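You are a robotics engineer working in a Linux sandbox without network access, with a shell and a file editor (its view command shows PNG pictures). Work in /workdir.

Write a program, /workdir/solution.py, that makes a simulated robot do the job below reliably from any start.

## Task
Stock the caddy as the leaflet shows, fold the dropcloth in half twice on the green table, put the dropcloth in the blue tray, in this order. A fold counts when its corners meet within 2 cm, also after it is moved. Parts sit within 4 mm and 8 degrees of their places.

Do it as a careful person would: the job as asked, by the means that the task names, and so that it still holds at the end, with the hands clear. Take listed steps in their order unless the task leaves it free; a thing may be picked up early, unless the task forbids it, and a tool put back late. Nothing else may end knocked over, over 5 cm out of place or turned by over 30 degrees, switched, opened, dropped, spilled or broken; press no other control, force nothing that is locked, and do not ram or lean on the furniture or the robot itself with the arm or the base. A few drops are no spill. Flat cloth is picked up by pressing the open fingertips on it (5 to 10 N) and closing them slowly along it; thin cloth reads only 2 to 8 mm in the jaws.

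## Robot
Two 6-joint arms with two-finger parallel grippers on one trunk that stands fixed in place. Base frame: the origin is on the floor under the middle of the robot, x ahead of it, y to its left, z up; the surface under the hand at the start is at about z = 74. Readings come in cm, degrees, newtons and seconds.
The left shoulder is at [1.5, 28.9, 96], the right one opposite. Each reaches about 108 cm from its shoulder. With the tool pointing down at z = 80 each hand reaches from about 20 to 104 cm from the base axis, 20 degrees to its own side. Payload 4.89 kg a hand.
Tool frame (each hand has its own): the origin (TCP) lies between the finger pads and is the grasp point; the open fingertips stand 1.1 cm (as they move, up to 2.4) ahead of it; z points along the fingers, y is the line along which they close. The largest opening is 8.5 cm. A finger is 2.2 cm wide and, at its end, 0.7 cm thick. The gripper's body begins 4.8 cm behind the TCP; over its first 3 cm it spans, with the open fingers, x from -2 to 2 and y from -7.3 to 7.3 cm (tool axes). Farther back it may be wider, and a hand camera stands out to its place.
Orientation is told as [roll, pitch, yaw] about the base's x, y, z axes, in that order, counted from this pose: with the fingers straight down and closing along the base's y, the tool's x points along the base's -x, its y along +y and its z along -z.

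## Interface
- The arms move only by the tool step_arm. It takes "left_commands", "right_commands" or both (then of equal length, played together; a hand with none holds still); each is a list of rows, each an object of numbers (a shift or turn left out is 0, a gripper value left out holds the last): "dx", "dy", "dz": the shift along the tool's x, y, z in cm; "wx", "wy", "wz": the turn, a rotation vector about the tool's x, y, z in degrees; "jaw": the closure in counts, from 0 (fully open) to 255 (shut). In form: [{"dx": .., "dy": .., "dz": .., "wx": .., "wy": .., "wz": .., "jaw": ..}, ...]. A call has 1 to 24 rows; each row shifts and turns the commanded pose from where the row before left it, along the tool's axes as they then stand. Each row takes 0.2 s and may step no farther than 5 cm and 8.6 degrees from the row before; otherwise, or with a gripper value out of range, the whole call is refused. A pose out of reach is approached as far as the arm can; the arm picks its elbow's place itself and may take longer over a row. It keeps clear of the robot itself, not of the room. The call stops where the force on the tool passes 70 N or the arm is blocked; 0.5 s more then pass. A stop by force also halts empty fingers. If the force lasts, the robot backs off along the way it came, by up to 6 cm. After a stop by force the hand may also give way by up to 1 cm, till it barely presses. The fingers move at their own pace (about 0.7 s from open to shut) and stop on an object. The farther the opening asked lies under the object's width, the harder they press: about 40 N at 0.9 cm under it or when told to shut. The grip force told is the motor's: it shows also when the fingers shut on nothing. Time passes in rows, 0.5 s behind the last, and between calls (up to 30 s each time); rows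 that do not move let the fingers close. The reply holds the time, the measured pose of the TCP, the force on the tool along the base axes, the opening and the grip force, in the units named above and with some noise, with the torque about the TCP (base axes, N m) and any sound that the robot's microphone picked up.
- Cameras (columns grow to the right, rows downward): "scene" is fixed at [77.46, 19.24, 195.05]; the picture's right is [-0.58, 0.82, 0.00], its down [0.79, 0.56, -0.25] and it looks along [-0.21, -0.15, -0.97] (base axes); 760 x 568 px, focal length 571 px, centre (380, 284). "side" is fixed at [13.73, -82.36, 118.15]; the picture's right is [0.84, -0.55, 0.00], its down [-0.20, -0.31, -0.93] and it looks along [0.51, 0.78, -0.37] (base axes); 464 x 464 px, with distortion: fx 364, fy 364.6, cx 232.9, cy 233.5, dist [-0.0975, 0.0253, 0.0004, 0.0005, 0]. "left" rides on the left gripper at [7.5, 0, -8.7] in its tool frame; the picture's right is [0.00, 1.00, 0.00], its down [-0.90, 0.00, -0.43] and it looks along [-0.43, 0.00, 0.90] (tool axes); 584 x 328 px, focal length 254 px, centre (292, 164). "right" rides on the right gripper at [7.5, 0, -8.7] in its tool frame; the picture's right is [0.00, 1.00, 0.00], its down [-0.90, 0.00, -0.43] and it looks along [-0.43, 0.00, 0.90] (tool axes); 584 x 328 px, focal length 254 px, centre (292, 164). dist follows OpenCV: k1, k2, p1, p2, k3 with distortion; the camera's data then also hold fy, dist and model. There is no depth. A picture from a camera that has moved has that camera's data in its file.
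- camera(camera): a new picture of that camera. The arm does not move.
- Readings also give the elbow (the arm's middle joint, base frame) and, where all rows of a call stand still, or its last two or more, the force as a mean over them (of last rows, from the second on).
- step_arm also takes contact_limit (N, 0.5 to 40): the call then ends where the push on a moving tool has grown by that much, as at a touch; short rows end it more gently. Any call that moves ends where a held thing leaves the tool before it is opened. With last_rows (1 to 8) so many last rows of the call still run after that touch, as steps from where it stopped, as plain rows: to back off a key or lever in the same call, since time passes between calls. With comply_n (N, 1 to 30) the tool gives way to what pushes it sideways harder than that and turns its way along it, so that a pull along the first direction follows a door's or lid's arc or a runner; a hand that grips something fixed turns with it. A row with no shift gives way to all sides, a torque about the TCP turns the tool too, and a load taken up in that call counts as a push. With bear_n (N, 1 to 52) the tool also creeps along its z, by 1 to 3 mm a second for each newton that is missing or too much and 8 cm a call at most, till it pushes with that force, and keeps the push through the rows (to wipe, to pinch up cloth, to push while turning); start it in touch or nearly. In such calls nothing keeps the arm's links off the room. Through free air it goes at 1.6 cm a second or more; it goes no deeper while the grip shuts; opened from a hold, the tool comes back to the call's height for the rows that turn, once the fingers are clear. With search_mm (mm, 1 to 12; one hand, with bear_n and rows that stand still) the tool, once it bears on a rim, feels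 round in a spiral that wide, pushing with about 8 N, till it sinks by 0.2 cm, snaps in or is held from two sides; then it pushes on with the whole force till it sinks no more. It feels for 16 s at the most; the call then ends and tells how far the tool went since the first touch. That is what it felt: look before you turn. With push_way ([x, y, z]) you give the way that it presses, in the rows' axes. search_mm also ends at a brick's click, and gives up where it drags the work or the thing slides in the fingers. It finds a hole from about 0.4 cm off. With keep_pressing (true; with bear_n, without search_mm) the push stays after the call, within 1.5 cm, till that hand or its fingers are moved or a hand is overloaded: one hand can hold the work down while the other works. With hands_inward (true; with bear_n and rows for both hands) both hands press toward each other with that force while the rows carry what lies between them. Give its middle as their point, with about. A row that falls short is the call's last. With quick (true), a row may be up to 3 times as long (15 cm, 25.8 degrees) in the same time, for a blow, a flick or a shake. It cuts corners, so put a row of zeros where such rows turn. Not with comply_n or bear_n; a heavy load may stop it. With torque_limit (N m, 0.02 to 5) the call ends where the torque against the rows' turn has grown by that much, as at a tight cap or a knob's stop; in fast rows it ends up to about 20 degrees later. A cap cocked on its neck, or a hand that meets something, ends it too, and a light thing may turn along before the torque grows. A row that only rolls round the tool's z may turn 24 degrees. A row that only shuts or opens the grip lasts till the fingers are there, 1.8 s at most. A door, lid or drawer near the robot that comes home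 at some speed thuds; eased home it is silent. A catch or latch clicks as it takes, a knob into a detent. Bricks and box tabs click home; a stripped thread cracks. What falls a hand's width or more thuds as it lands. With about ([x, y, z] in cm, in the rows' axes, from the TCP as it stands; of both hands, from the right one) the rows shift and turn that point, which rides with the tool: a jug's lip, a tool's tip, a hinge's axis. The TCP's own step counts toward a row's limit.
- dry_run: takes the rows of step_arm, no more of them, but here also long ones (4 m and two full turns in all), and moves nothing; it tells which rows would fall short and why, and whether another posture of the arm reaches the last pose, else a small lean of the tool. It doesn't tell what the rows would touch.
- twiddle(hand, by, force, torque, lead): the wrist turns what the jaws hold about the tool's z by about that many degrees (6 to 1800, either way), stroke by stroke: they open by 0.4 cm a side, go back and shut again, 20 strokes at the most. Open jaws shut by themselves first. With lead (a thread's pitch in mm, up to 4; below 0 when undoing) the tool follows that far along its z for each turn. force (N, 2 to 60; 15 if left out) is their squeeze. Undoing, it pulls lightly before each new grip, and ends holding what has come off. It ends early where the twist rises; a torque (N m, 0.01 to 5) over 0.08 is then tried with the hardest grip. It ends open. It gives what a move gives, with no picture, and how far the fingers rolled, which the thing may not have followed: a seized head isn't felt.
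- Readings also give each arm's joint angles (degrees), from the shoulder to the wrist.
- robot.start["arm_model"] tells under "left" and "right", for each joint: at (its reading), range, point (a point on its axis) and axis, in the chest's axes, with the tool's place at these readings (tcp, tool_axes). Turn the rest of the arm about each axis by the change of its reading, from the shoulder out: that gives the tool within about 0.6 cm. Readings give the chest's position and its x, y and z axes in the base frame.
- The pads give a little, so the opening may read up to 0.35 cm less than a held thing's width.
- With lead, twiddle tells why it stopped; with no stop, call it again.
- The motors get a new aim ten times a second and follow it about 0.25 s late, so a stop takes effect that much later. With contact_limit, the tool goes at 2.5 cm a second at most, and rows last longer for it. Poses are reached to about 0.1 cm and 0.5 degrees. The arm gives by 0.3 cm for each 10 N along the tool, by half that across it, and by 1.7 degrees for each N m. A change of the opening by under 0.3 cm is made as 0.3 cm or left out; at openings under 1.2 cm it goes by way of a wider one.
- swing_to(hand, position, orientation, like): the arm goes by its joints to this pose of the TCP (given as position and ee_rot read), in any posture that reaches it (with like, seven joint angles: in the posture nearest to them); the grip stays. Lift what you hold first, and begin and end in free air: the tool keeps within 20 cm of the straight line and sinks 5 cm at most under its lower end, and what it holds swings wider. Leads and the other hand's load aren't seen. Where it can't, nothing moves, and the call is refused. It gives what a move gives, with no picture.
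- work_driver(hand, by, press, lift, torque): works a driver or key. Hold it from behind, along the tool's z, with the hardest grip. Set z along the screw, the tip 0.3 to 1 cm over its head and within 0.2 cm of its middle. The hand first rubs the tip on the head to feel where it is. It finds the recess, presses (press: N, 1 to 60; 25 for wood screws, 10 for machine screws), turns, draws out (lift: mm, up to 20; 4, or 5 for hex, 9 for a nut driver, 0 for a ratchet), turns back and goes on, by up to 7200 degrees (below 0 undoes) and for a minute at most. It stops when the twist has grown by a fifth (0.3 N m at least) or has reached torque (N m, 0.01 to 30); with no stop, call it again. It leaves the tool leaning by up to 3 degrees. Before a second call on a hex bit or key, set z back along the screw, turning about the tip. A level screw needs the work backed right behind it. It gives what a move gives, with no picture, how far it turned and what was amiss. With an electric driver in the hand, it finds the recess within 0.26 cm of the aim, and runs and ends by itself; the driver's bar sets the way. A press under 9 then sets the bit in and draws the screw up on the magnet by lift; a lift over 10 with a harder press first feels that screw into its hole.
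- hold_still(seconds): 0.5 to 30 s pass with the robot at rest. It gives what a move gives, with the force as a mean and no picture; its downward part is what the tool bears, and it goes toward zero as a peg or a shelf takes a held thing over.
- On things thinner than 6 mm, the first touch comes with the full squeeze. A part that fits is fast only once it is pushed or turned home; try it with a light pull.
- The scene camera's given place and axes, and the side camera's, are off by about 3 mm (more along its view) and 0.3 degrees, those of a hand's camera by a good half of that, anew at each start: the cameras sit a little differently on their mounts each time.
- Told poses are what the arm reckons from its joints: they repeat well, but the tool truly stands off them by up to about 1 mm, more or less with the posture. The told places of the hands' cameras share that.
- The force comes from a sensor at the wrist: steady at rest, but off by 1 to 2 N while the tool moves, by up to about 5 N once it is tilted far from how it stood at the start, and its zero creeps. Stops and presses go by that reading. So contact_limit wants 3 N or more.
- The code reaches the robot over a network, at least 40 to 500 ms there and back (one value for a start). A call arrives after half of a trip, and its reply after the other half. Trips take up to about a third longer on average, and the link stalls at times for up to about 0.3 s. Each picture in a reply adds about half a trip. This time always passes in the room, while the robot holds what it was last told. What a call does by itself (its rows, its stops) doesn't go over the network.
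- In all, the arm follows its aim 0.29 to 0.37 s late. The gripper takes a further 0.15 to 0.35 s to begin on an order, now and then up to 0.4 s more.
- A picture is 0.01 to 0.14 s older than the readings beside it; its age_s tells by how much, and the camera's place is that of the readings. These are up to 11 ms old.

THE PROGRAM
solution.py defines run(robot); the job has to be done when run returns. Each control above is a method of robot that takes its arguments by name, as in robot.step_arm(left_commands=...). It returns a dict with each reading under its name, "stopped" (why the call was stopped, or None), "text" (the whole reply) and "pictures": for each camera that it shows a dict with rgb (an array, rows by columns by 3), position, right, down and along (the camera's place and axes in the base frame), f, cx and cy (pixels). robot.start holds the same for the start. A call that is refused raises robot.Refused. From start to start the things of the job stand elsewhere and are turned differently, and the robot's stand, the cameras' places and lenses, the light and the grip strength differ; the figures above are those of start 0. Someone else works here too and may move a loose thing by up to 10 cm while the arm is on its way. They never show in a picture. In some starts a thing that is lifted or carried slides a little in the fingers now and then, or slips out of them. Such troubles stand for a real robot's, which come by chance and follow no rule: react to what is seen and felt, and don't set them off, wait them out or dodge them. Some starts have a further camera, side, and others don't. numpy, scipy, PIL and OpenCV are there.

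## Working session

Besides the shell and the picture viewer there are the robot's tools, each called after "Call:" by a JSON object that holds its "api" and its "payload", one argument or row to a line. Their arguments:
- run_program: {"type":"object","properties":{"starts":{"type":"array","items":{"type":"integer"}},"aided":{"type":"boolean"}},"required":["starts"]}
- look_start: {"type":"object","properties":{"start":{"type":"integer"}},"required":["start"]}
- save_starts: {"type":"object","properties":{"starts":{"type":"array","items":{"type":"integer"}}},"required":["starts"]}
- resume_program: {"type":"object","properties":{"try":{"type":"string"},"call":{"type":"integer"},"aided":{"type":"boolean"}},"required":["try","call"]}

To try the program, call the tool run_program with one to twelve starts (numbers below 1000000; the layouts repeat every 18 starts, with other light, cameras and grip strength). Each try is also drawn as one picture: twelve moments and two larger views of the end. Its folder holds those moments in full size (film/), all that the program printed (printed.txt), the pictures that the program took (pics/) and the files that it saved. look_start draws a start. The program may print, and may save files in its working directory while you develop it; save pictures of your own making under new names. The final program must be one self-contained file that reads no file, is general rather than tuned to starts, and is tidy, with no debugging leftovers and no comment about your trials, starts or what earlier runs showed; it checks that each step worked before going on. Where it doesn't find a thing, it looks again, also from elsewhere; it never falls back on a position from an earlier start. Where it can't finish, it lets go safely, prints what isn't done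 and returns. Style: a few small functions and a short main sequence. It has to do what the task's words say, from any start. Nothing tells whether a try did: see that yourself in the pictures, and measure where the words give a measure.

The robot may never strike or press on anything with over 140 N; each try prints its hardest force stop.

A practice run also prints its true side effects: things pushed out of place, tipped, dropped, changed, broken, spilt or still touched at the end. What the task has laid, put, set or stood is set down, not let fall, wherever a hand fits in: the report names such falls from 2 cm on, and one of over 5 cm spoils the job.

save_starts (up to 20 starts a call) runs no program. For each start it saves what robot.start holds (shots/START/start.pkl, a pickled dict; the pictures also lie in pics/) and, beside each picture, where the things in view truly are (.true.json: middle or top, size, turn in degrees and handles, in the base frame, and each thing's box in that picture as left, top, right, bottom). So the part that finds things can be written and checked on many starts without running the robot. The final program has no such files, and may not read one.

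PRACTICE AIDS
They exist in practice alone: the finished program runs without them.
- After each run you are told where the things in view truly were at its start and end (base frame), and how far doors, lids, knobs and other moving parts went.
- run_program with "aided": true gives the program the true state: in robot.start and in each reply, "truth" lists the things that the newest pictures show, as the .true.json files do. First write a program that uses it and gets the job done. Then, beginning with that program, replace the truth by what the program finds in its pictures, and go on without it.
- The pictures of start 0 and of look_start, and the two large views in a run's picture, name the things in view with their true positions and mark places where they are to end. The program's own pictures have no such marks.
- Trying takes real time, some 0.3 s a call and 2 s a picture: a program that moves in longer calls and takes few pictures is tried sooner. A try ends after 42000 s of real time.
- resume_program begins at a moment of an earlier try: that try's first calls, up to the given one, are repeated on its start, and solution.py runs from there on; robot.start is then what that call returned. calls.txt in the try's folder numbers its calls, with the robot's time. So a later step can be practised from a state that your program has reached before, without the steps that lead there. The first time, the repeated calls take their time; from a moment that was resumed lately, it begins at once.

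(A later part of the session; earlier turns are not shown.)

```bash
cd /workdir; cat src/p6_cloth.py
```

```text
# ---------------------------------------------------------------- holding the cloth

Pinch = namedtuple("Pinch", "xy yaw turn opening bias", defaults=[np.zeros(2)])
Plan = namedtuple("Plan", "hold lifting laying")
FOLDED_SIZE = {1: (25.5, 35.3), 2: (18.0, 25.7)}


class Missed(Setback):
    """A pinch has caught no cloth."""


def lane(bench):
    """The y of the middle of the free table between the caddy and the tray."""
    return min((bench.caddy[1] + 13.6 + corners_of(bench.tray)[:, 1].min()) / 2, bench.caddy[1] + 41)


def obstacles(bench):
    """The things on the table; of the tray, its four walls."""
    half = bench.tray.half + bench.tray.radius
    walls = [bench.tray._replace(xy=placed(vec(side * (half - 0.3) * axis, 0), bench.tray.xy, bench.tray.yaw)[:2],
                                 half=(half - 0.3) * axis[::-1], radius=0.3) for axis in np.eye(2) for side in (-1, 1)]
    return bench.solids()[1:] + walls


def has_room(arms, bench, ways):
    """Whether the hands keep clear of the table, of the things on it and of each other on their ways."""
    outside, solids = hand_points(4.5), obstacles(bench)
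    tools = {hand: [between(*pair, share) for pair in zip([arms.aim[hand]] + way, way) for share in (0.25, 0.5, 0.75, 1)]
             for hand, way in ways.items()}
    hands = np.array([[spread_out(tool, outside) for tool in way] for way in tools.values()])
    return (hands[..., outside[:, 2] < -2, 2].min() > TABLE + 0.5 and gap(hands, solids).min() > 0.5
            and all(forearm_room(hand, tool, solids) > 0.5 for hand in tools for tool in tools[hand][3::4])
            and (len(hands) == 1 or norm(hands[0][:, ::2, None] - hands[1][:, None, ::2]).min() > 4))


def possible(arms, bench, ways):
    return has_room(arms, bench, ways) and arms.reaches(ways)


def lies_clear(bench, end, direction, length, width):
    """Whether cloth of this size that reaches back from a place would lie on the free table."""
    border = placed(frame(length / 2, width / 2, TABLE + 1, -length / 2)[:, 0], end, heading(direction))
    return gap(border, obstacles(bench)).min() > 0.8 and border[:, 0].min() > bench.corner[0] + 1


def look_down(arms, targets, height):
    """Pictures of the table around a target for each hand."""
    ways = {}
    for hand, xy in targets.items():
        rise(arms, hand)
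        for pitch, lower in ((15, 0), (5, 0), (-5, 0), (-15, 0), (-25, 0), (-35, 0), (28, 0), (15, 10)):
            axes = tool_axes(0, pitch)
            eye = vec(xy - (height * np.tan(np.radians(13 - pitch)), 0), TABLE + height - lower)
            if arms.reaches({hand: [Pose(eye - axes @ CAMERA_MOUNT, axes)]}):
                ways[hand] = [Pose(eye - axes @ CAMERA_MOUNT, axes)]
                break
    if ways:
        arms.go(ways, width=1.5)
    return [arms.look(hand) for hand in targets]


def park(arms, bench, hand):
    """Take a hand out of the other one's way."""
    rise(arms, hand)
    arms.move(hand, Pose(vec(42, lane(bench) + SIDE[hand] * 50, 112), tool_axes()))


def find_tray(arms, bench):
    pictures, tray = [], None
    for shift in ((0, 0), (-10, 0), (14, 0), (0, 12), (0, -12)):
        pictures += look_down(arms, {LEFT: (tray.xy if tray else bench.corner + (28, 100)) + shift}, 45)
        tray = see_tray(pictures, bench)
        if tray and np.abs(tray.half - (14.9, 10.9)).max() < 0.6:
            bench.tray = tray._replace(half=tray.half - 0.6)
            note("tray", tray)
            return
    raise Unfinished("the blue tray was not found")


def look_at_cloth(arms, bench):
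    """The cloth's outline, from as many views as it takes to see all of it."""
    pictures, sheet = [], None
    centre = vec(bench.caddy[0] + 8, lane(bench))
    for shift in ((0, 0), (12, 0), (-11, 0), (4, 20), (0, -14)):
        pictures += look_down(arms, {hand: centre + shift + (0, SIDE[hand] * 15) for hand in HANDS}, 50)
        sheet = see_cloth(pictures, bench)
        if sheet and sheet.whole:
            break
    if sheet is None:
        raise Unfinished("the cloth is not on the table")
    note("sheet", sheet.area, sheet.whole, [(tip.xy, tip.flaw) for tip in sheet.tips if tip.flaw < 1.2], truth(arms, "seen") is None)
    return sheet


def look_past(arms, bench, holder):
    """The cloth that trails behind the hand that holds it, as seen by the other hand."""
    hand, pictures = OTHER[holder], []
    for back in (23, 42):
        target = vec(max(fingertips_of(arms, holder)[0][0] - back, 30), lane(bench) + SIDE[hand] * 5)
        pictures += look_down(arms, {hand: target}, 54)
        pictures[-1].hide(spread_out(arms.aim[holder], hand_points(1)))
    sheet = see_cloth(pictures, bench)
    if sheet is None:
        raise Setback("the cloth does not lie where it was drawn")
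    note("sheet", sheet.area, sheet.whole, [(tip.xy, tip.flaw) for tip in sheet.tips if tip.flaw < 1.2], truth(arms, "seen") is None)
    return sheet


def fingertips_of(arms, hand):
    """The place of a hand's shut fingertips, and their height over the table."""
    point = spread_out(arms.aim[hand], vec(0, 0, fingertip(0)))
    return point[:2], point[2] - TABLE


def fingertips_at(xy, height, axes, opening=0.0):
    """The tool pose with the fingertips' lowest edge at this height over the table."""
    return Pose(vec(xy, TABLE + height + 1.1 * abs(axes[2, 0])) - axes[:, 2] * fingertip(opening), axes)


def tipped(axes, swing):
    """Tool axes with the fingers swung toward a level direction, by as many degrees as that is long."""
    return turn([swing[1], -swing[0], 0]) @ axes


def reaching(hand, xy, height, axes):
    """Like fingertips_at, but with the fingers swung outward or inward as far as the arm needs to get there."""
    out = xy - SHOULDER[hand]
    for lean in range(0, 50, 3):
        cos, sin = toward(lean)
        if np.hypot(norm(out) - 26.7 * sin - 10 * cos, TABLE + height - 96 + 26.7 * cos - 10 * sin) < 80:
            break
    return fingertips_at(xy, height, tipped(axes, unit(out) * (lean - 2.3 * max(0, 30 - norm(out)))))


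def pinch_at(hand, xy, direction, yaw, opening):
    """A pinch that has this yaw once it is turned so that a direction in the cloth points to the other hand's side."""
    turning = wrap(-90 * SIDE[hand] - heading(direction))
    return Pinch(xy, yaw - turning, turning, opening)


def kept(arms, hand):
    """The hold that a hand has already, as a pinch that is to be turned square."""
    yaw = wrap(heading(arms.aim[hand].axes[:, 1]) - 90)
    return Pinch(fingertips_of(arms, hand)[0], yaw, -wrap(yaw, 90), 0)


def approach(tool, pinch):
    """The way from a pose down to a pinch; it keeps to its own side at first."""
    low = fingertips_at(pinch.xy, 0, tipped(tool_axes(pinch.yaw), 2.5 * pinch.bias), pinch.opening)
    x, y, z = tool.place - low.place
    return [shifted(low, offset) for offset in ((0.2 * x, 0.6 * y, np.clip(0.6 * z, 14, 19)), (0, 0, 13), (0, 0, 3), (0, 0, 1.5), (0, 0, 0))]


def retreat(hand, tool):
    """The way out of the cloth that a hand has laid down."""
    out = shifted(tool, (0, 0, 1.2) - 3.5 * tool.axes[:, 2])
    x, y, z = spread_out(out, vec(0, 0, fingertip(0)))
    return [out, reaching(hand, vec(x, y), z - TABLE + 12, tool_axes(heading(tool.axes[:, 1]) - 90))]


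def holds_cloth(arms, hand):
    return 0.08 < arms.width(hand) < 2.5 and arms.squeeze(hand) > 2


def in_turn(stages):
    return {hand: [stage[hand] for stage in stages] for hand in stages[0]}


class Hold:
    """Pinches of one or both hands that carry the cloth as one, and swing it to face a given way."""

    def __init__(self, pinches, facing=0, rise=0, stretch=0):
        ends = [pinches[hand].xy for hand in HANDS if hand in pinches]
        self.pinches, self.facing, self.middle = pinches, facing, np.mean(ends, axis=0)
        self.across = heading(ends[0] - ends[-1])
        self.span = np.hypot(norm(ends[0] - ends[-1]), rise) + stretch

    def at(self, xy, height, share=1, tilt=(0, 0)):
        """The hands' poses with the middle between their fingertips at a place, after a share of the swing."""
        half = toward(self.across + wrap(self.facing + 90 - self.across) * share) * self.span / 2
        return {hand: reaching(hand, xy + SIDE[hand] * half, height, tipped(tool_axes(pinch.yaw + (pinch.turn + self.facing) * share), tilt))
                for hand, pinch in self.pinches.items()}

    def lifting(self, xy, height):
        """Stages that lift the cloth and swing it to hang at a place."""
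        return [self.at(self.middle + (xy - self.middle) * share, min(height, limit), share)
                for share, limit in ((0, 28), (0.3, 50), (0.65, height), (1, height))]

    def drawing(self, bench, start, end, hang, low, tilt=0):
        """Stages that draw the hanging cloth onto the table, so that all its layers trail straight behind the hands.

        Where it hangs beyond the table's near edge, that edge sweeps it back; elsewhere it touches down at a glance.
        """
        direction = unit(end - start)
        first = [(0, hang - 9)] if start[0] < bench.corner[0] - 4 else [(0, hang + 2), (12, hang - 3)]
        return ([self.at(start + direction * ahead, height) for ahead, height in first]
                + [self.at(end - direction * back, low + rest, 1, -direction * tilt) for back, rest in ((4, 1.5), (0, 0))])

    def ways(self, arms, stages):
        """The hands' ways down to their pinches and on through the stages."""
        return {hand: (approach(arms.aim[hand], pinch) if pinch.opening else [arms.aim[hand]] * 5) + [stage[hand] for stage in stages]
                + retreat(hand, stages[-1][hand]) for hand, pinch in self.pinches.items()}


def present_hold(arms, hands, facing=0):
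    return Hold({hand: kept(arms, hand) for hand in hands}, facing)


def play(arms, shifts, widths=None, **options):
    """Shift the hands row by row, in base axes, and keep their aims up to date."""
    jaws = [{"jaw": jaw_counts(width)} for width in widths] if widths else [{}] * 24
    arms.send({hand: [row_between(arms.aim[hand], shifted(arms.aim[hand], shift)) | jaw for shift, jaw in zip(steps, jaws)]
               for hand, steps in shifts.items()}, **options)
    for hand, steps in shifts.items():
        arms.aim[hand] = arms.pose(hand) if arms.reading["stopped"] else shifted(arms.aim[hand], np.sum(steps, axis=0))


def gather(arms, pinches, opening):
    """Shut the fingers slowly with their tips kept on the table; in a pinch with a bias, only one finger travels."""
    widths = [*np.arange(opening, 1.3, -0.45), 0]
    steps = [(0, 0)] + [((before - after) / 2, fingertip(after) - fingertip(before)) for before, after in zip(widths, widths[1:])]
    play(arms, {hand: [vec(pinch.bias * slide, lift) for slide, lift in steps + [(0, 0)] * 2] for hand, pinch in pinches.items()},
         widths[1:] + [0] * 3)


def take_hold(arms, pinches, force):
    """Press the open fingertips on the cloth and gather it between them."""
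    opening = next(iter(pinches.values())).opening
    ways = {hand: approach(arms.aim[hand], pinch) for hand, pinch in pinches.items()}
    arms.go({hand: way[:-1] for hand, way in ways.items()}, step=(4.8, 4.8, 3.5, 1.6), width=opening)
    note("", peek(arms, pinches, "over"))
    idle = {hand: arms.force(hand)[2] for hand in pinches}
    arms.follow({hand: way[-1:] for hand, way in ways.items()}, step=0.35, contact_limit=force + 4)
    for _ in range(6):
        lack = {hand: force + idle[hand] - arms.force(hand)[2] for hand in pinches}
        if max(map(abs, lack.values())) < 2.5:
            break
        play(arms, {hand: np.outer((1, 0, 0), (0, 0, -0.03 * lack[hand])) for hand in pinches})
    for _ in range(3):
        gather(arms, pinches, opening)
        opening = min(map(arms.width, pinches))
        if not arms.reading["stopped"]:
            break
    arms.follow({hand: [shifted(arms.aim[hand], (0, 0, 2.5))] for hand in pinches}, step=1)
    note("PINCH", [(hand[0], pinch.xy, pinch.yaw, arms.width(hand), arms.squeeze(hand)) for hand, pinch in pinches.items()], peek(arms, pinches, "pinched"))
    if not all(holds_cloth(arms, hand) for hand in pinches):
        let_go_of_cloth(arms, pinches)
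        raise Missed("the fingers did not get hold of the cloth")


def let_go_of_cloth(arms, hands):
    note("RELEASE", [(hand[0], *fingertips_of(arms, hand), arms.width(hand)) for hand in hands])
    arms.grip(hands, 3.2)
    arms.go({hand: retreat(hand, arms.aim[hand]) for hand in hands}, step=(1.5, 4), width=4.5)


def lead(arms, stages, step):
    """Move the hands that hold the cloth through stages."""
    if stages:
        arms.go(in_turn(stages), step=step)
        if not all(holds_cloth(arms, hand) for hand in stages[0]):
            raise Setback("the cloth has slipped out of the fingers")


def handle(arms, bench, plans, force=8):
    """Pinch the cloth, lift it and lay it by the first plan that has room and is in reach; returns its hold."""
    plan = next((plan for plan in plans if possible(arms, bench, plan.hold.ways(arms, plan.lifting + plan.laying))), None)
    if plan is None:
        raise Setback("there is no room to handle the cloth")
    note("PLAN", plans.__name__, [pinch.xy for pinch in plan.hold.pinches.values()], plan.hold.facing, plan.hold.span, [pose.place for pose in plan.lifting[-1].values()], [pose.place for pose in (plan.lifting + plan.laying)[-1].values()])
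    fresh = {hand: pinch for hand, pinch in plan.hold.pinches.items() if pinch.opening}
    if fresh:
        take_hold(arms, fresh, force)
    lead(arms, plan.lifting, 3.8)
    note("", peek(arms, plan.hold.pinches, "hung", 1))
    lead(arms, plan.laying, 2.5)
    return plan.hold


def put_down(arms, bench):
    """After a setback: lay whatever the hands still hold of the cloth on the free table."""
    hands = [hand for hand in HANDS if holds_cloth(arms, hand)]
    for hand in set(HANDS) - set(hands):
        arms.grip([hand], 3.2)
        park(arms, bench, hand)
    if hands:
        hold, middle = present_hold(arms, hands), vec(bench.caddy[0] + 10, lane(bench))
        arms.go(in_turn([hold.at(hold.middle, 30, 0), hold.at(middle - (8, 0), 50), hold.at(middle + (14, 0), 6)]), step=3)
        let_go_of_cloth(arms, hands)


# ---------------------------------------------------------------- opening the cloth

def pinch_tip(hand, tip, way=1):
    return pinch_at(hand, tip.xy + tip.inward * 4.1, tip.inward * way, 0, 5.5)


def reachable(arms, bench, hand, pinch):
    return possible(arms, bench, {hand: approach(arms.aim[hand], pinch)})


def first_xs(bench):
    """Where to hang the cloth before it is drawn onto the table: beyond the near edge, if the arms reach there."""
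    return max(bench.corner[0] - 8, 19) + vec(0, 3, 8, 14)


def trailing_plans(arms, bench, sheet):
    """Ways for the left hand to hang the cloth from a tip and draw it over the table, so that its lowest corner trails."""
    for way, tip in product((1, -1), sorted(sheet.tips, key=lambda tip: -tip.quality - tip.xy[1] / 50)):
        pinch = pinch_tip(LEFT, tip, way)
        for x, short in product(first_xs(bench), (0, 6)) if reachable(arms, bench, LEFT, pinch) else ():
            hold, start = Hold({LEFT: pinch}), vec(x, lane(bench) - 9)
            end = vec(max(bench.caddy[0] + 40, 80) - short, bench.caddy[1] + 56)
            yield Plan(hold, hold.lifting(start, 58), hold.drawing(bench, start, end, 49, 17))


def short_edges(sheet, held):
    """Flat corners whose short edge runs to the place where the cloth is held, each with that edge's direction."""
    for tip, side in product(sheet.tips, (1, -1)):
        if tip.flaw < 1.0 and 23 < norm(tip.xy - held) < 34.8:
            run = straight_run(sheet.outline, tip.xy, side, 18) - tip.xy
            note("edge?", tip.xy, tip.flaw, norm(tip.xy - held), norm(run), unit(run) @ unit(held - tip.xy))
            if norm(run) > 10 and unit(run) @ unit(held - tip.xy) > 0.93:
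                yield tip.xy, unit(run), toward(heading(run) + 90 * side)


def hanging_plans(arms, bench, sheet, holder, laid):
    """Ways for the free hand to take a second corner, and for both hands to hang the cloth between them.

    The best pinch lies along the short edge that leads to the holder; failing that, the farthest tip is taken.
    """
    hand, (held, height) = OTHER[holder], fingertips_of(arms, holder)
    edges = short_edges(sheet, held) if laid else ()
    tips = sorted((tip for tip in sheet.tips if norm(tip.xy - held) > 21), key=lambda tip: 1.5 * min(tip.flaw, 2) - norm(tip.xy - held))
    for pinch in [*(pinch_at(hand, corner + 1.8 * along + 3.6 * inward, along, yaw * SIDE[hand], 5)
                    for (corner, along, inward), yaw in product(edges, (90, -90))),
                  *(pinch_tip(hand, tip, way) for tip, way in product(tips, (1, -1)))]:
        hold = Hold({holder: kept(arms, holder), hand: pinch}, 0, height)
        for x in (36, 44) if reachable(arms, bench, hand, pinch) else ():
            yield Plan(hold, hold.lifting(vec(max(x, bench.corner[0] + 4), bench.caddy[1] + 45), 50 if hold.span < 36 else 42), [])


def pull_taut(arms):
    """Draw the hands apart till the cloth between them is just taut; returns how far apart they are then."""
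    def apart(by, **options):
        arms.follow({hand: [shifted(arms.aim[hand], (0, SIDE[hand] * by / 2, 0))] for hand in HANDS}, **options)

    def tension():
        return (arms.force(RIGHT)[1] - arms.force(LEFT)[1]) / 2

    if tension() < 3:
        apart(max(1, 55 - present_hold(arms, HANDS).span), step=0.3, contact_limit=3.5)
    note("TAUT", present_hold(arms, HANDS).span, tension())
    apart(-np.clip(0.12 * (tension() - 2), 0, 2))
    note("EASED", present_hold(arms, HANDS).span, tension(), peek(arms, HANDS, "taut", 1))
    return present_hold(arms, HANDS).span


def shake(arms):
    """Shake loose the corners that have stayed on top of the hanging cloth."""
    play(arms, dict.fromkeys(HANDS, np.outer((6, 0, -12, 0, 12, 0, -12, 0, 6, 0), (1, 0, 0))), quick=True)
    note("SHAKEN", peek(arms, HANDS, "shaken", 1))


def spreading_plans(arms, bench, span):
    """Ways to draw the cloth that hangs between the hands onto the table."""
    cx, cy, _ = bench.caddy
    if span > 36:
        hang, low = 30, 7
        ends = [(vec(cx + far, max(cy + 19 + span / 2, lane(bench)) + side), 0) for far, side in product((28, 24), (0, 3))]
    else:
        hang, low = 45, 4
        ends = ((vec(far, cy + side), facing) for far, facing, side in product(np.arange(max(cx + 39, 81), cx + 29, -3), (0, 7, 14), range(36, 54, 2))
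                if lies_clear(bench, vec(far, cy + side) - 3 * toward(facing), toward(facing), 38, CLOTH_WIDTH))
    for end, facing in ends:
        hold = present_hold(arms, HANDS, facing)
        for x in first_xs(bench) if possible(arms, bench, in_turn([hold.at(end, 20), hold.at(end, low)])) else ():
            start = end - toward(facing) * (end[0] - x) / toward(facing)[0]
            yield Plan(hold, [hold.at(start, hang + 7)], hold.drawing(bench, start, end, hang, low))


def spread(arms, bench, sheet, holder, laid):
    """Hang the cloth between the holder and a new pinch and lay it; tells whether that pinch lies along a short edge."""
    hand = OTHER[holder]
    pinch = handle(arms, bench, hanging_plans(arms, bench, sheet, holder, laid)).pinches[hand]
    on_edge = abs(pinch.yaw + pinch.turn) > 45
    span = pull_taut(arms)
    if not on_edge:
        shake(arms)
    handle(arms, bench, spreading_plans(arms, bench, span))
    return on_edge and 24 < span < 36 and arms.width(hand) < 0.34


def open_out(arms, bench, sheet):
    """Pass the cloth from corner to corner between the hands till it lies flat.

    A pinch along a short edge lets the cloth hang without a twist, so it is kept till the edge's other end is found.
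    """
    park(arms, bench, RIGHT)
    handle(arms, bench, trailing_plans(arms, bench, sheet))
    holder, patience, laid = LEFT, 0, False
    for _ in range(10):
        sheet = look_past(arms, bench, holder)
        if find_hem(sheet) is not None:
            break
        try:
            patience = 3 if spread(arms, bench, sheet, holder, laid) else max(0, patience - 1)
            holder, laid = OTHER[holder] if patience in (0, 3) else holder, True
            let_go_of_cloth(arms, [OTHER[holder]])
        except Missed as setback:
            print(f"dropcloth: {setback}")
    let_go_of_cloth(arms, [holder])


# ---------------------------------------------------------------- folding the cloth

def folding_plans(bench, ends, length, lanes, finish):
    """Ways to pinch both ends of a fold line, hang the cloth doubled from it and draw it back onto the table."""
    along, hang = unit(ends[0] - ends[1]), length / 2 - 2.5
    for x, y, yaws, tilt in product(first_xs(bench), lanes, ((90, -90), (90, 90), (-90, 90), (-90, -90)), (25, 10)):
        start, end = vec(x, y), vec(finish, y)
        hold = Hold({hand: pinch_at(hand, point - SIDE[hand] * 2 * along, -SIDE[hand] * along, yaw, 5)
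                     for hand, point, yaw in zip(HANDS, ends, yaws)}, 0, 0, 0.4)
        if lies_clear(bench, end + (3, 0), vec(1, 0), finish - bench.corner[0], norm(ends[0] - ends[1]) + 1):
            yield Plan(hold, hold.lifting(start, hang + 5), hold.drawing(bench, start, end, hang, 1.2, tilt))


def folded_corners(sheet, folds):
    """The near left and right, then the far left and right corner of the cloth, if it has the shape of so many folds."""
    corners, misfit = fit_rectangle(sheet.outline)
    near, far = corners = np.array([pair[np.argsort(-pair[:, 1])] for pair in corners[np.argsort(corners[:, 0])].reshape(2, 2, 2)])
    sides = np.array([norm(far - near), norm(corners[:, 0] - corners[:, 1])])
    note("FOLD", folds, sides[0], sides[1], misfit)
    return corners if misfit < 1.2 and np.abs(sides.T - FOLDED_SIZE[folds]).max() < 1.2 else None


def fold_lengthwise(arms, bench, hem):
    """Make the first fold, half the cloth's length from the hem."""
    ends = hem + toward(heading(hem[0] - hem[1]) - 90) * CLOTH_LENGTH / 2
    finish = np.clip(62, bench.corner[0] + 29, bench.corner[0] + 36)
    handle(arms, bench, folding_plans(bench, ends, CLOTH_LENGTH, lane(bench) + vec(0, 2, -2), finish))
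    let_go_of_cloth(arms, HANDS)


def fold_across(arms, bench, corners):
    """Make the second fold, and lay it so that there is room to turn it toward the tray."""
    lanes = bench.caddy[1] + vec(31, 34, 37, 40)
    in_line = bench.tray.xy[0] + 35 * np.sin(np.radians(bench.tray.yaw))
    finish = np.clip(in_line - 5, max(bench.corner[0] + 22, 48), min(bench.corner[0] + 36, 72))
    handle(arms, bench, folding_plans(bench, corners.mean(1)[::-1], CLOTH_WIDTH, lanes, finish))
    let_go_of_cloth(arms, HANDS)


def carrying_plans(bench, corners):
    """Ways for the left hand to take all layers by the second fold, and to draw them low over the tray's rim."""
    near, far = corners.mean(1)
    inward, way = unit(near - far), toward(bench.tray.yaw + 90)
    for yaw in (0, 180):
        hold = Hold({LEFT: pinch_at(LEFT, far + 0.7 * inward, inward, yaw, 5)._replace(bias=inward)}, bench.tray.yaw)
        start = bench.tray.xy - 22 * way
        lifting = [hold.at(hold.middle - 3 * inward, 3, 0.1), hold.at(hold.middle - 5 * inward + 9 * way, 3.5, 0.5), hold.at(start, 5.5)]
        yield Plan(hold, lifting, [hold.at(bench.tray.xy + ahead * way, height) for ahead, height in ((-16, 6.5), (-7, 6.5), (3, 3.5), (7.5, 1.3))])


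def put_in_tray(arms, bench, corners):
    park(arms, bench, RIGHT)
    find_tray(arms, bench)
    handle(arms, bench, carrying_plans(bench, corners), 10)
    let_go_of_cloth(arms, [LEFT])
    sheet = see_cloth(look_down(arms, {LEFT: bench.tray.xy}, 45), bench)
    note("IN TRAY", sheet and (sheet.area, gap(sheet.outline @ np.eye(2, 3) + (0, 0, TABLE + 2), [bench.tray]).max(), fit_rectangle(sheet.outline)))
    if not (sheet and 340 < sheet.area < 520 and gap(sheet.outline @ np.eye(2, 3) + (0, 0, TABLE + 2), [bench.tray]).max() < 0.5):
        raise Setback("it does not lie folded in the tray")


def stow_cloth(arms, bench):
    """Open the cloth, fold it twice and put it in the tray; begin again wherever it does not look as it should."""
    find_tray(arms, bench)
    steps, done = (fold_lengthwise, fold_across, put_in_tray), 0
    for _ in range(24):
        try:
            sheet = look_at_cloth(arms, bench)
            corners = folded_corners(sheet, done) if done else find_hem(sheet)
            note("STATE", done, corners is not None, score(arms, done))
            if corners is None:
                done = 0
                open_out(arms, bench, sheet)
            else:
                steps[done](arms, bench, corners)
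                done += 1
        except Setback as setback:
            print(f"dropcloth: {setback}")
            put_down(arms, bench)
        if done == len(steps):
            return
    raise Unfinished("the dropcloth is not folded and in the tray")
```

```bash
cd /workdir; cat src/p1_core.py; cat src/p5_sheet.py
```

```text
"""Stock the paint caddy, fold the dropcloth twice and lay it in the blue tray.

Lengths are in cm, angles in degrees and forces in N. Places are in the base frame.
"""
from collections import namedtuple
from itertools import islice, product

import cv2
import numpy as np
from scipy.spatial.transform import Rotation

HANDS = LEFT, RIGHT = "left", "right"
SIDE, OTHER = {LEFT: 1, RIGHT: -1}, {LEFT: RIGHT, RIGHT: LEFT}
SHOULDER = {LEFT: np.array([6.0, 42.0]), RIGHT: np.array([6.0, -42.0])}
TABLE = 74.0
CAMERA_MOUNT = np.array([7.5, 0.0, -8.8])


class Setback(Exception):
    """A step did not work out; it may be tried again."""


class Unfinished(Exception):
    """A step of the job could not be done."""


# ---------------------------------------------------------------- geometry

Pose = namedtuple("Pose", "place axes")
Solid = namedtuple("Solid", "xy yaw half radius bottom top lean", defaults=[0])


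def vec(*values):
    return np.hstack(values).astype(float)


def norm(vectors):
    return np.linalg.norm(vectors, axis=-1)


def unit(vectors):
    return vectors / np.maximum(norm(vectors), 1e-9)[..., None]


def wrap(angle, period=360):
    return (angle + period / 2) % period - period / 2


def heading(direction):
    return np.degrees(np.arctan2(direction[1], direction[0]))


def toward(angle):
    return vec(np.cos(np.radians(angle)), np.sin(np.radians(angle)))


def turn(rotation_vector):
    return Rotation.from_rotvec(rotation_vector, degrees=True).as_matrix()


def spin(yaw):
    return turn([0, 0, yaw])


def tool_axes(yaw=0, pitch=0, roll=0):
    """Axes of a tool that points down at zero angles."""
    return spin(yaw) @ turn([0, pitch, 0]) @ turn([roll, 0, 0]) @ np.diag([-1.0, 1.0, -1.0])


def turn_between(axes, other):
    return Rotation.from_matrix(axes.T @ other).as_rotvec(degrees=True)


def compose(outer, inner):
    return Pose(outer.place + outer.axes @ inner.place, outer.axes @ inner.axes)


def relative(origin, pose):
    return Pose(origin.axes.T @ (pose.place - origin.place), origin.axes.T @ pose.axes)


def shifted(pose, shift):
    return Pose(pose.place + shift, pose.axes)


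def at_height(pose, z):
    return Pose(vec(pose.place[:2], z), pose.axes)


def between(start, end, share):
    return Pose(start.place + (end.place - start.place) * share,
                start.axes @ turn(turn_between(start.axes, end.axes) * share))


def spread_out(pose, points):
    """Points given in a pose's own frame, in the base frame."""
    return pose.place + points @ pose.axes.T


def placed(points, xy, yaw, z=0.0):
    return points @ spin(yaw).T + vec(xy, z)


def gap(points, solids):
    """Distance from each point to the nearest upright rounded box, negative inside one."""
    nearest = np.full(points.shape[:-1], 99.0)
    for solid in solids:
        offset = points[..., :2] - solid.xy - (points[..., 2:] - solid.bottom) * (solid.lean, 0)
        beyond = np.abs(offset @ spin(solid.yaw)[:2, :2]) - solid.half
        side = norm(np.maximum(beyond, 0)) + np.minimum(beyond.max(-1), 0) - solid.radius
        height = np.maximum(points[..., 2] - solid.top, solid.bottom - points[..., 2])
        nearest = np.minimum(nearest, np.maximum(side, height))
    return nearest


def ring(radius, z, x=0.0, y=0.0, count=48):
    """A level circle as edge pieces, each a point and its neighbour along the edge."""
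    angle = np.linspace(0, 2 * np.pi, count, endpoint=False)[:, None] + [0, 0.01]
    return np.stack([x + radius * np.cos(angle), y + radius * np.sin(angle), z + 0 * angle], -1)


def line(start, end, spacing=0.4):
    """A straight edge as edge pieces."""
    start, end = vec(*start), vec(*end)
    count = max(2, round(norm(end - start) / spacing))
    share = np.linspace(0, 1, count + 2)[1:-1, None] + [0, 0.001]
    return start + share[..., None] * (end - start)


def frame(half_x, half_y, z, x=0.0, y=0.0):
    """A level rectangle as edge pieces."""
    corners = [(x + i * half_x, y + j * half_y, z) for i, j in ((1, 1), (-1, 1), (-1, -1), (1, -1))]
    return np.concatenate([line(corners[k - 1], corners[k]) for k in range(4)])


# ---------------------------------------------------------------- the gripper's shape

def fingertip(width):
    """How far the fingertips stand ahead of the TCP at this opening."""
    return float(np.interp(width, [0, 1.8, 3.1, 4.5, 5.8, 7.2, 8.5], [2.47, 2.47, 2.38, 2.24, 1.97, 1.6, 1.13]))


def finger_sections(width):
    """Corners of cross-sections through both fingers, in the tool frame."""
    tip, inner, knuckle = fingertip(width), width / 2, 6.3 + 0.14 * width
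    sections = [(tip, 1.1, inner, inner + 0.75), (tip - 0.7, 1.1, inner, inner + 1.35),
                (tip - 2.2, 1.1, inner, inner + 1.35), (tip - 3.8, 1.1, inner, inner + 1.35),
                (tip - 4.7, 1.9, inner, inner + 3.1), (-4.8, 1.9, 0.7, (inner + 3.1 + knuckle) / 2),
                (-6.7, 1.9, 0, knuckle), (-9.6, 1.9, 0, knuckle)]
    return np.array([[[(x, side * y, z) for x in (-half, half) for y in (near, far)]
                      for z, half, near, far in sections] for side in (-1, 1)])


def hand_points(width):
    """Points on the outside of the gripper, its camera and the wrist, in the tool frame."""
    corners = finger_sections(width).reshape(-1, 4, 3)
    fingers = [(corners[:, i] + corners[:, j]) / 2 for i in range(4) for j in range(i, 4)]
    wrist = [ring(4.3, z, count=12)[:, 0] for z in (-8, -12, -16, -20, -25, -30)]
    camera = list(product((-5.3, 6, 8, 10), (-2.2, 0, 2.2), (-8, -12)))
    return np.concatenate(fingers + wrist + [camera])


def forearm_room(hand, tool, solids):
    """How far the forearm's end keeps from the solids; it comes down low when the tool leans outward."""
    wrist = tool.place - 24.2 * tool.axes[:, 2]
    out = wrist[:2] - SHOULDER[hand]
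    across = vec(toward(heading(out) + SIDE[hand] * np.degrees(np.arcsin(min(1, 13.4 / norm(out)))) + 90), 0)
    joint = wrist - 10 * unit(np.cross(tool.axes[:, 2], across))
    return gap(joint + across * SIDE[hand] * vec(-4, 1, 6, 11, 16)[:, None], solids).min() - 8


# ---------------------------------------------------------------- moving

def row_between(start, end):
    step = vec(relative(start, end).place, turn_between(start.axes, end.axes))
    return dict(zip(("dx", "dy", "dz", "wx", "wy", "wz"), step.tolist()))


def jaw_counts(width):
    return int(np.clip(round((8.52 - width) / 0.0334), 0, 255))


class Arms:
    """Both arms, with the poses they were last told and their latest readings."""

    def __init__(self, robot):
        self.robot, self.reading = robot, robot.start
        self.aim = {hand: self.pose(hand) for hand in (LEFT, RIGHT)}
        self.camera_error = {hand: np.zeros(6) for hand in (LEFT, RIGHT)}

    def pose(self, hand):
        return Pose(vec(*self.reading[hand + "_position"]), tool_axes(*self.reading[hand + "_ee_rot"][::-1]))

    def width(self, hand):
        return self.reading[hand + "_grip_width"]

    def squeeze(self, hand):
        return self.reading[hand + "_grip_force"]

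    def force(self, hand):
        return vec(*self.reading[hand + "_ft_force"])

    def look(self, hand):
        data = self.robot.camera(camera=hand)["pictures"][hand]
        return Picture(data, self.pose(hand), self.width(hand)).correct(self.camera_error[hand])

    def reaches(self, ways):
        """Whether the hands can pass through their lists of poses."""
        rows = {hand + "_commands": [row_between(*pair) for pair in zip([self.aim[hand]] + way, way)]
                for hand, way in ways.items()}
        try:
            return "short" not in self.robot.dry_run(**rows)["text"]
        except self.robot.Refused:
            return False

    def send(self, rows, **options):
        self.reading = self.robot.step_arm(**{hand + "_commands": rows[hand] for hand in rows}, **options)
        note(self.reading, rows, options)

    def follow(self, ways, step=4.5, width=None, **options):
        """Move the hands together through their lists of poses; tells whether they got to the end."""
        if not self.reaches(ways):
            raise Setback("a pose is out of reach")
        tracks = {hand: [self.aim[hand]] for hand in ways}
        for leg, stride in enumerate(np.broadcast_to(step, len(next(iter(ways.values()))))):
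            ends = {hand: (tracks[hand][-1], way[leg]) for hand, way in ways.items()}
            count = 1 + int(max(max(norm(b.place - a.place) / stride, norm(turn_between(a.axes, b.axes)) / 8)
                                for a, b in ends.values()))
            for hand in ways:
                tracks[hand] += [between(*ends[hand], (k + 1) / count) for k in range(count)]
        for first in range(1, len(next(iter(tracks.values()))), 24):
            pieces = {hand: [self.aim[hand]] + track[first:first + 24] for hand, track in tracks.items()}
            jaw = {} if width is None else {"jaw": jaw_counts(width)}
            self.send({hand: [row_between(*pair) | jaw for pair in zip(piece, piece[1:])]
                       for hand, piece in pieces.items()}, **options)
            if not all([self.arrived(hand, piece[-1]) for hand, piece in pieces.items()]):
                return False
        return True

    def arrived(self, hand, aim):
        """Bring the hand's aim up to date after a call, and tell whether the hand got there."""
        pose = self.pose(hand)
        miss = max(norm(pose.place - aim.place), norm(turn_between(pose.axes, aim.axes)) / 4)
        failed = bool(self.reading["stopped"]) or miss > 1.2
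        self.aim[hand] = pose if failed or (miss > 0.2 and norm(self.force(hand)) < 2.5) else aim
        return not failed

    def go(self, ways, **options):
        """Like follow, for moves that nothing should stop."""
        if not self.follow(ways, **options):
            raise Setback(self.reading["stopped"] or "a move fell short")

    def move(self, hand, *poses, **options):
        self.go({hand: list(poses)}, **options)

    def feel(self, hand, *poses, limit=6, step=0.45):
        """Move slowly and stop at a touch; tells whether the way was free."""
        return self.follow({hand: list(poses)}, step=step, contact_limit=limit)

    def grip(self, hands, width):
        self.send({hand: [{"jaw": jaw_counts(width)}] for hand in hands})

    def view(self, hand, eye, yaw=0, pitch=15, width=None):
        """A picture from eye, or from as near to it as the arm reaches."""
        for lean, back in ((0, 0), (12, 0), (24, 2), (24, 8), (36, 14)):
            axes = tool_axes(yaw, pitch - lean)
            pose = Pose(vec(*eye) - (back, 0, 0) - axes @ CAMERA_MOUNT, axes)
            if self.reaches({hand: [pose]}):
                self.move(hand, pose, width=width)
                break
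        return self.look(hand)



# ---------------------------------------------------------------- seeing the cloth and the tray

CELL = 0.2
CLOTH_LENGTH, CLOTH_WIDTH = 50.0, 35.0
Tip = namedtuple("Tip", "xy inward quality flaw")
Sheet = namedtuple("Sheet", "outline area middle tips whole")


def corners_of(solid):
    half = solid.half + solid.radius
    return np.array([placed(vec(half * signs, z), solid.xy + ((z - solid.bottom) * solid.lean, 0), solid.yaw)
                     for signs in product((-1, 1), repeat=2) for z in (solid.bottom, solid.top)])


def cloth_evidence(picture, grid):
    """Positive where the picture shows cloth, negative where it shows something else, NaN where it shows nothing.

    The cloth is more orange than the table, except where it is overexposed.
    """
    image = cv2.GaussianBlur(picture.rgb, (0, 0), 0.8)
    colours = sample(image, picture.pixels(grid))
    warmth, exposure = tint(colours)[..., :2] @ (1, -0.5), colours[..., 0] / max(np.percentile(image[..., 0], 99.5), 222)
    seen = picture.shows(grid) & (colours[..., 0] > 22)
    plain = warmth[seen & (exposure < 0.95)]
    if len(plain) < 500:
        return np.full(warmth.shape, np.nan)
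    table = np.percentile(plain[plain > np.percentile(plain, 40) - 0.2], 10)
    limit = table + np.interp(exposure, (0.8, 0.93, 0.97), (0.155, 0.115, 0))
    return np.where(seen, warmth - limit, np.nan)


def largest_patch(mask, grid):
    """The outline of the largest patch of a mask on a level grid, in even steps of CELL; None if there is none."""
    def border(image):
        return max(cv2.findContours(image, cv2.RETR_EXTERNAL, cv2.CHAIN_APPROX_NONE)[0], key=cv2.contourArea, default=None)

    contour = border(cv2.morphologyEx(mask.astype(np.uint8), cv2.MORPH_OPEN, np.ones((3, 3), np.uint8)))
    if contour is None or cv2.contourArea(contour) * CELL ** 2 < 25:
        return None
    patch = cv2.fillPoly(np.zeros(mask.shape, np.uint8), [contour], 1)
    contour = border(cv2.morphologyEx(patch, cv2.MORPH_CLOSE, cv2.getStructuringElement(cv2.MORPH_ELLIPSE, (15, 15))))
    points = grid[contour[:, 0, 1], contour[:, 0, 0], :2]
    points = sum(np.roll(points, k, 0) for k in (-1, 0, 1)) / 3
    along = np.cumsum(norm(points - np.roll(points, 1, 0)))
    steps = np.arange(0, along[-1], CELL)
    return np.stack([np.interp(steps, along, values, period=along[-1]) for values in points.T], -1)


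def fit_corner(outline, index):
    """Where the straight legs on both sides of an outline's point cross, and how far they are from a flat corner."""
    legs = [outline[(index + side * np.arange(7, 40)) % len(outline)] for side in (-1, 1)]
    normals = np.array([np.linalg.svd(leg - leg.mean(0))[2][1] for leg in legs])
    levels = [leg @ normal for leg, normal in zip(legs, normals)]
    crossing = np.linalg.lstsq(normals, np.mean(levels, axis=1))[0]
    return crossing, max(np.ptp(levels, axis=1).max() / 2, norm(outline - crossing).min() - 0.2, 3 * abs(normals[0] @ normals[1]))


def find_tips(outline):
    """The points where an outline comes to a tip; the quality tells how much each is like a true corner."""
    def legs(length):
        return [(np.roll(outline, side * round(length / CELL), 0) - outline) @ (1, 1j) for side in (-1, 1)]

    def angles(length):
        ahead, behind = legs(length)
        return np.degrees(np.angle(behind / ahead)) % 360

    blunt = angles(1.6) + angles(3.5)
    likeness = np.mean([np.exp(-((angles(length) - 93) / 22) ** 2) for length in (1.6, 3.5, 7, 12)], axis=0)
    halfway = np.degrees(np.angle(legs(5)[0])) + angles(5) / 2
    tips = []
    for index in np.argsort(blunt)[:(blunt < 290).sum()]:
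        if all(norm(outline[index] - tip.xy) > 4 for tip in tips):
            corner, flaw = fit_corner(outline, index)
            tips.append(Tip(corner if flaw < 0.6 else outline[index], toward(halfway[index]), likeness[index], flaw))
    return tips


def straight_run(outline, start, side, most=54):
    """How far an outline runs straight on from one of its points: the point where that ends."""
    points = np.roll(outline[::side], -norm(outline[::side] - start).argmin(), 0)
    for count in range(min(len(points) // 2, round(most / CELL)), 10, -3):
        if np.abs((points[:count] - start) @ toward(heading(points[count] - start) + 90)).max() < 1:
            break
    return points[count]


def find_hem(sheet):
    """The left and right corner of a short edge that lies flat and single on the robot's side of the cloth, or None."""
    for left, right in product([tip.xy for tip in sheet.tips if tip.flaw < 0.9], repeat=2):
        inward = toward(heading(left - right) - 90)
        if abs(norm(left - right) - CLOTH_WIDTH) < 1.6 and inward[0] > 0.8 and norm(straight_run(sheet.outline, left, 1) - right) < 3.5:
            runs = [(straight_run(sheet.outline, corner, side) - corner) @ inward for corner, side in ((left, -1), (right, 1))]
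            note("hem", left, right, runs)
            if min(runs) > 24 and sheet.area > 1200:
                return np.array([left, right])
    return None


def see_cloth(pictures, bench):
    """The cloth's outline on the table, or None."""
    grid = level_grid(bench.corner + (33.5, 75), (33, 47), TABLE + 0.2, CELL)
    for picture in pictures:
        for solid in bench.furniture()[1:] + [bench.stocked_caddy()]:
            picture.hide(corners_of(solid._replace(radius=0.7)))
    evidence = np.fmin.reduce([cloth_evidence(picture, grid) for picture in pictures])
    outline = largest_patch(evidence > 0, grid)
    if outline is None:
        return None
    shape = cv2.moments(outline.astype(np.float32))
    unseen = cv2.dilate(np.isnan(evidence).astype(np.uint8), np.ones((5, 5), np.uint8))
    hidden = outline[unseen[tuple(np.round((outline - grid[0, 0, :2]) / CELL).astype(int).T)] > 0]
    tips = [tip for tip in find_tips(outline) if not (norm(hidden - tip.xy) < 1.5).any()]
    return Sheet(outline, shape["m00"], vec(shape["m10"], shape["m01"]) / shape["m00"], tips, len(hidden) * CELL < 4)


def blueness(picture, grid):
    """How much bluer than the table the picture is on a grid, NaN where it shows nothing."""
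    colours = sample(cv2.GaussianBlur(picture.rgb, (0, 0), 0.8), picture.pixels(grid)) + 4
    blue = np.where(picture.shows(grid), np.log(colours[..., 2] / colours[..., 1]), np.nan)
    return blue - np.nanpercentile(blue, 15)


def see_tray(pictures, bench):
    """The blue tray as far as it is seen, with its long side along its own x; None if it is not seen."""
    grid = level_grid(bench.corner + (35, 98), (33, 28), TABLE + 4, CELL)
    outline = largest_patch(np.fmin.reduce([blueness(picture, grid) for picture in pictures]) > 0.16, grid)
    if outline is None:
        return None
    middle, size, yaw = cv2.minAreaRect(outline.astype(np.float32))
    return Solid(vec(*middle), wrap(yaw + 90 * (size[1] > size[0]), 180), np.sort(size)[::-1] / 2 - 2, 2, TABLE, TABLE + 4)


def fit_rectangle(outline):
    """The corners, anticlockwise, of the four straight edges that best follow an outline, and its worst misfit."""
    corners = cv2.boxPoints(cv2.minAreaRect(outline.astype(np.float32))).astype(float)
    for _ in range(2):
        sides = np.roll(corners, -1, 0) - corners
        offsets = (outline[:, None] - corners) @ (1, 1j) / (unit(sides) @ (1, 1j))
        nearest, lines = np.abs(offsets.imag).argmin(1), []
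        for k in range(4):
            points = outline[nearest == k].astype(np.float32)
            if len(points) < 10:
                return corners, 99.0
            dx, dy, x, y = cv2.fitLine(points, cv2.DIST_HUBER, 0.3, 0.01, 0.01)[:, 0]
            lines.append((-dy, dx, dy * x - dx * y))
        crossings = np.cross(np.roll(lines, 1, 0), lines)
        corners = crossings[:, :2] / crossings[:, 2:]
    return corners, max(np.abs(offsets.imag).min(1).max(), 0.7 * norm(outline[:, None] - corners).min(0).max())
```

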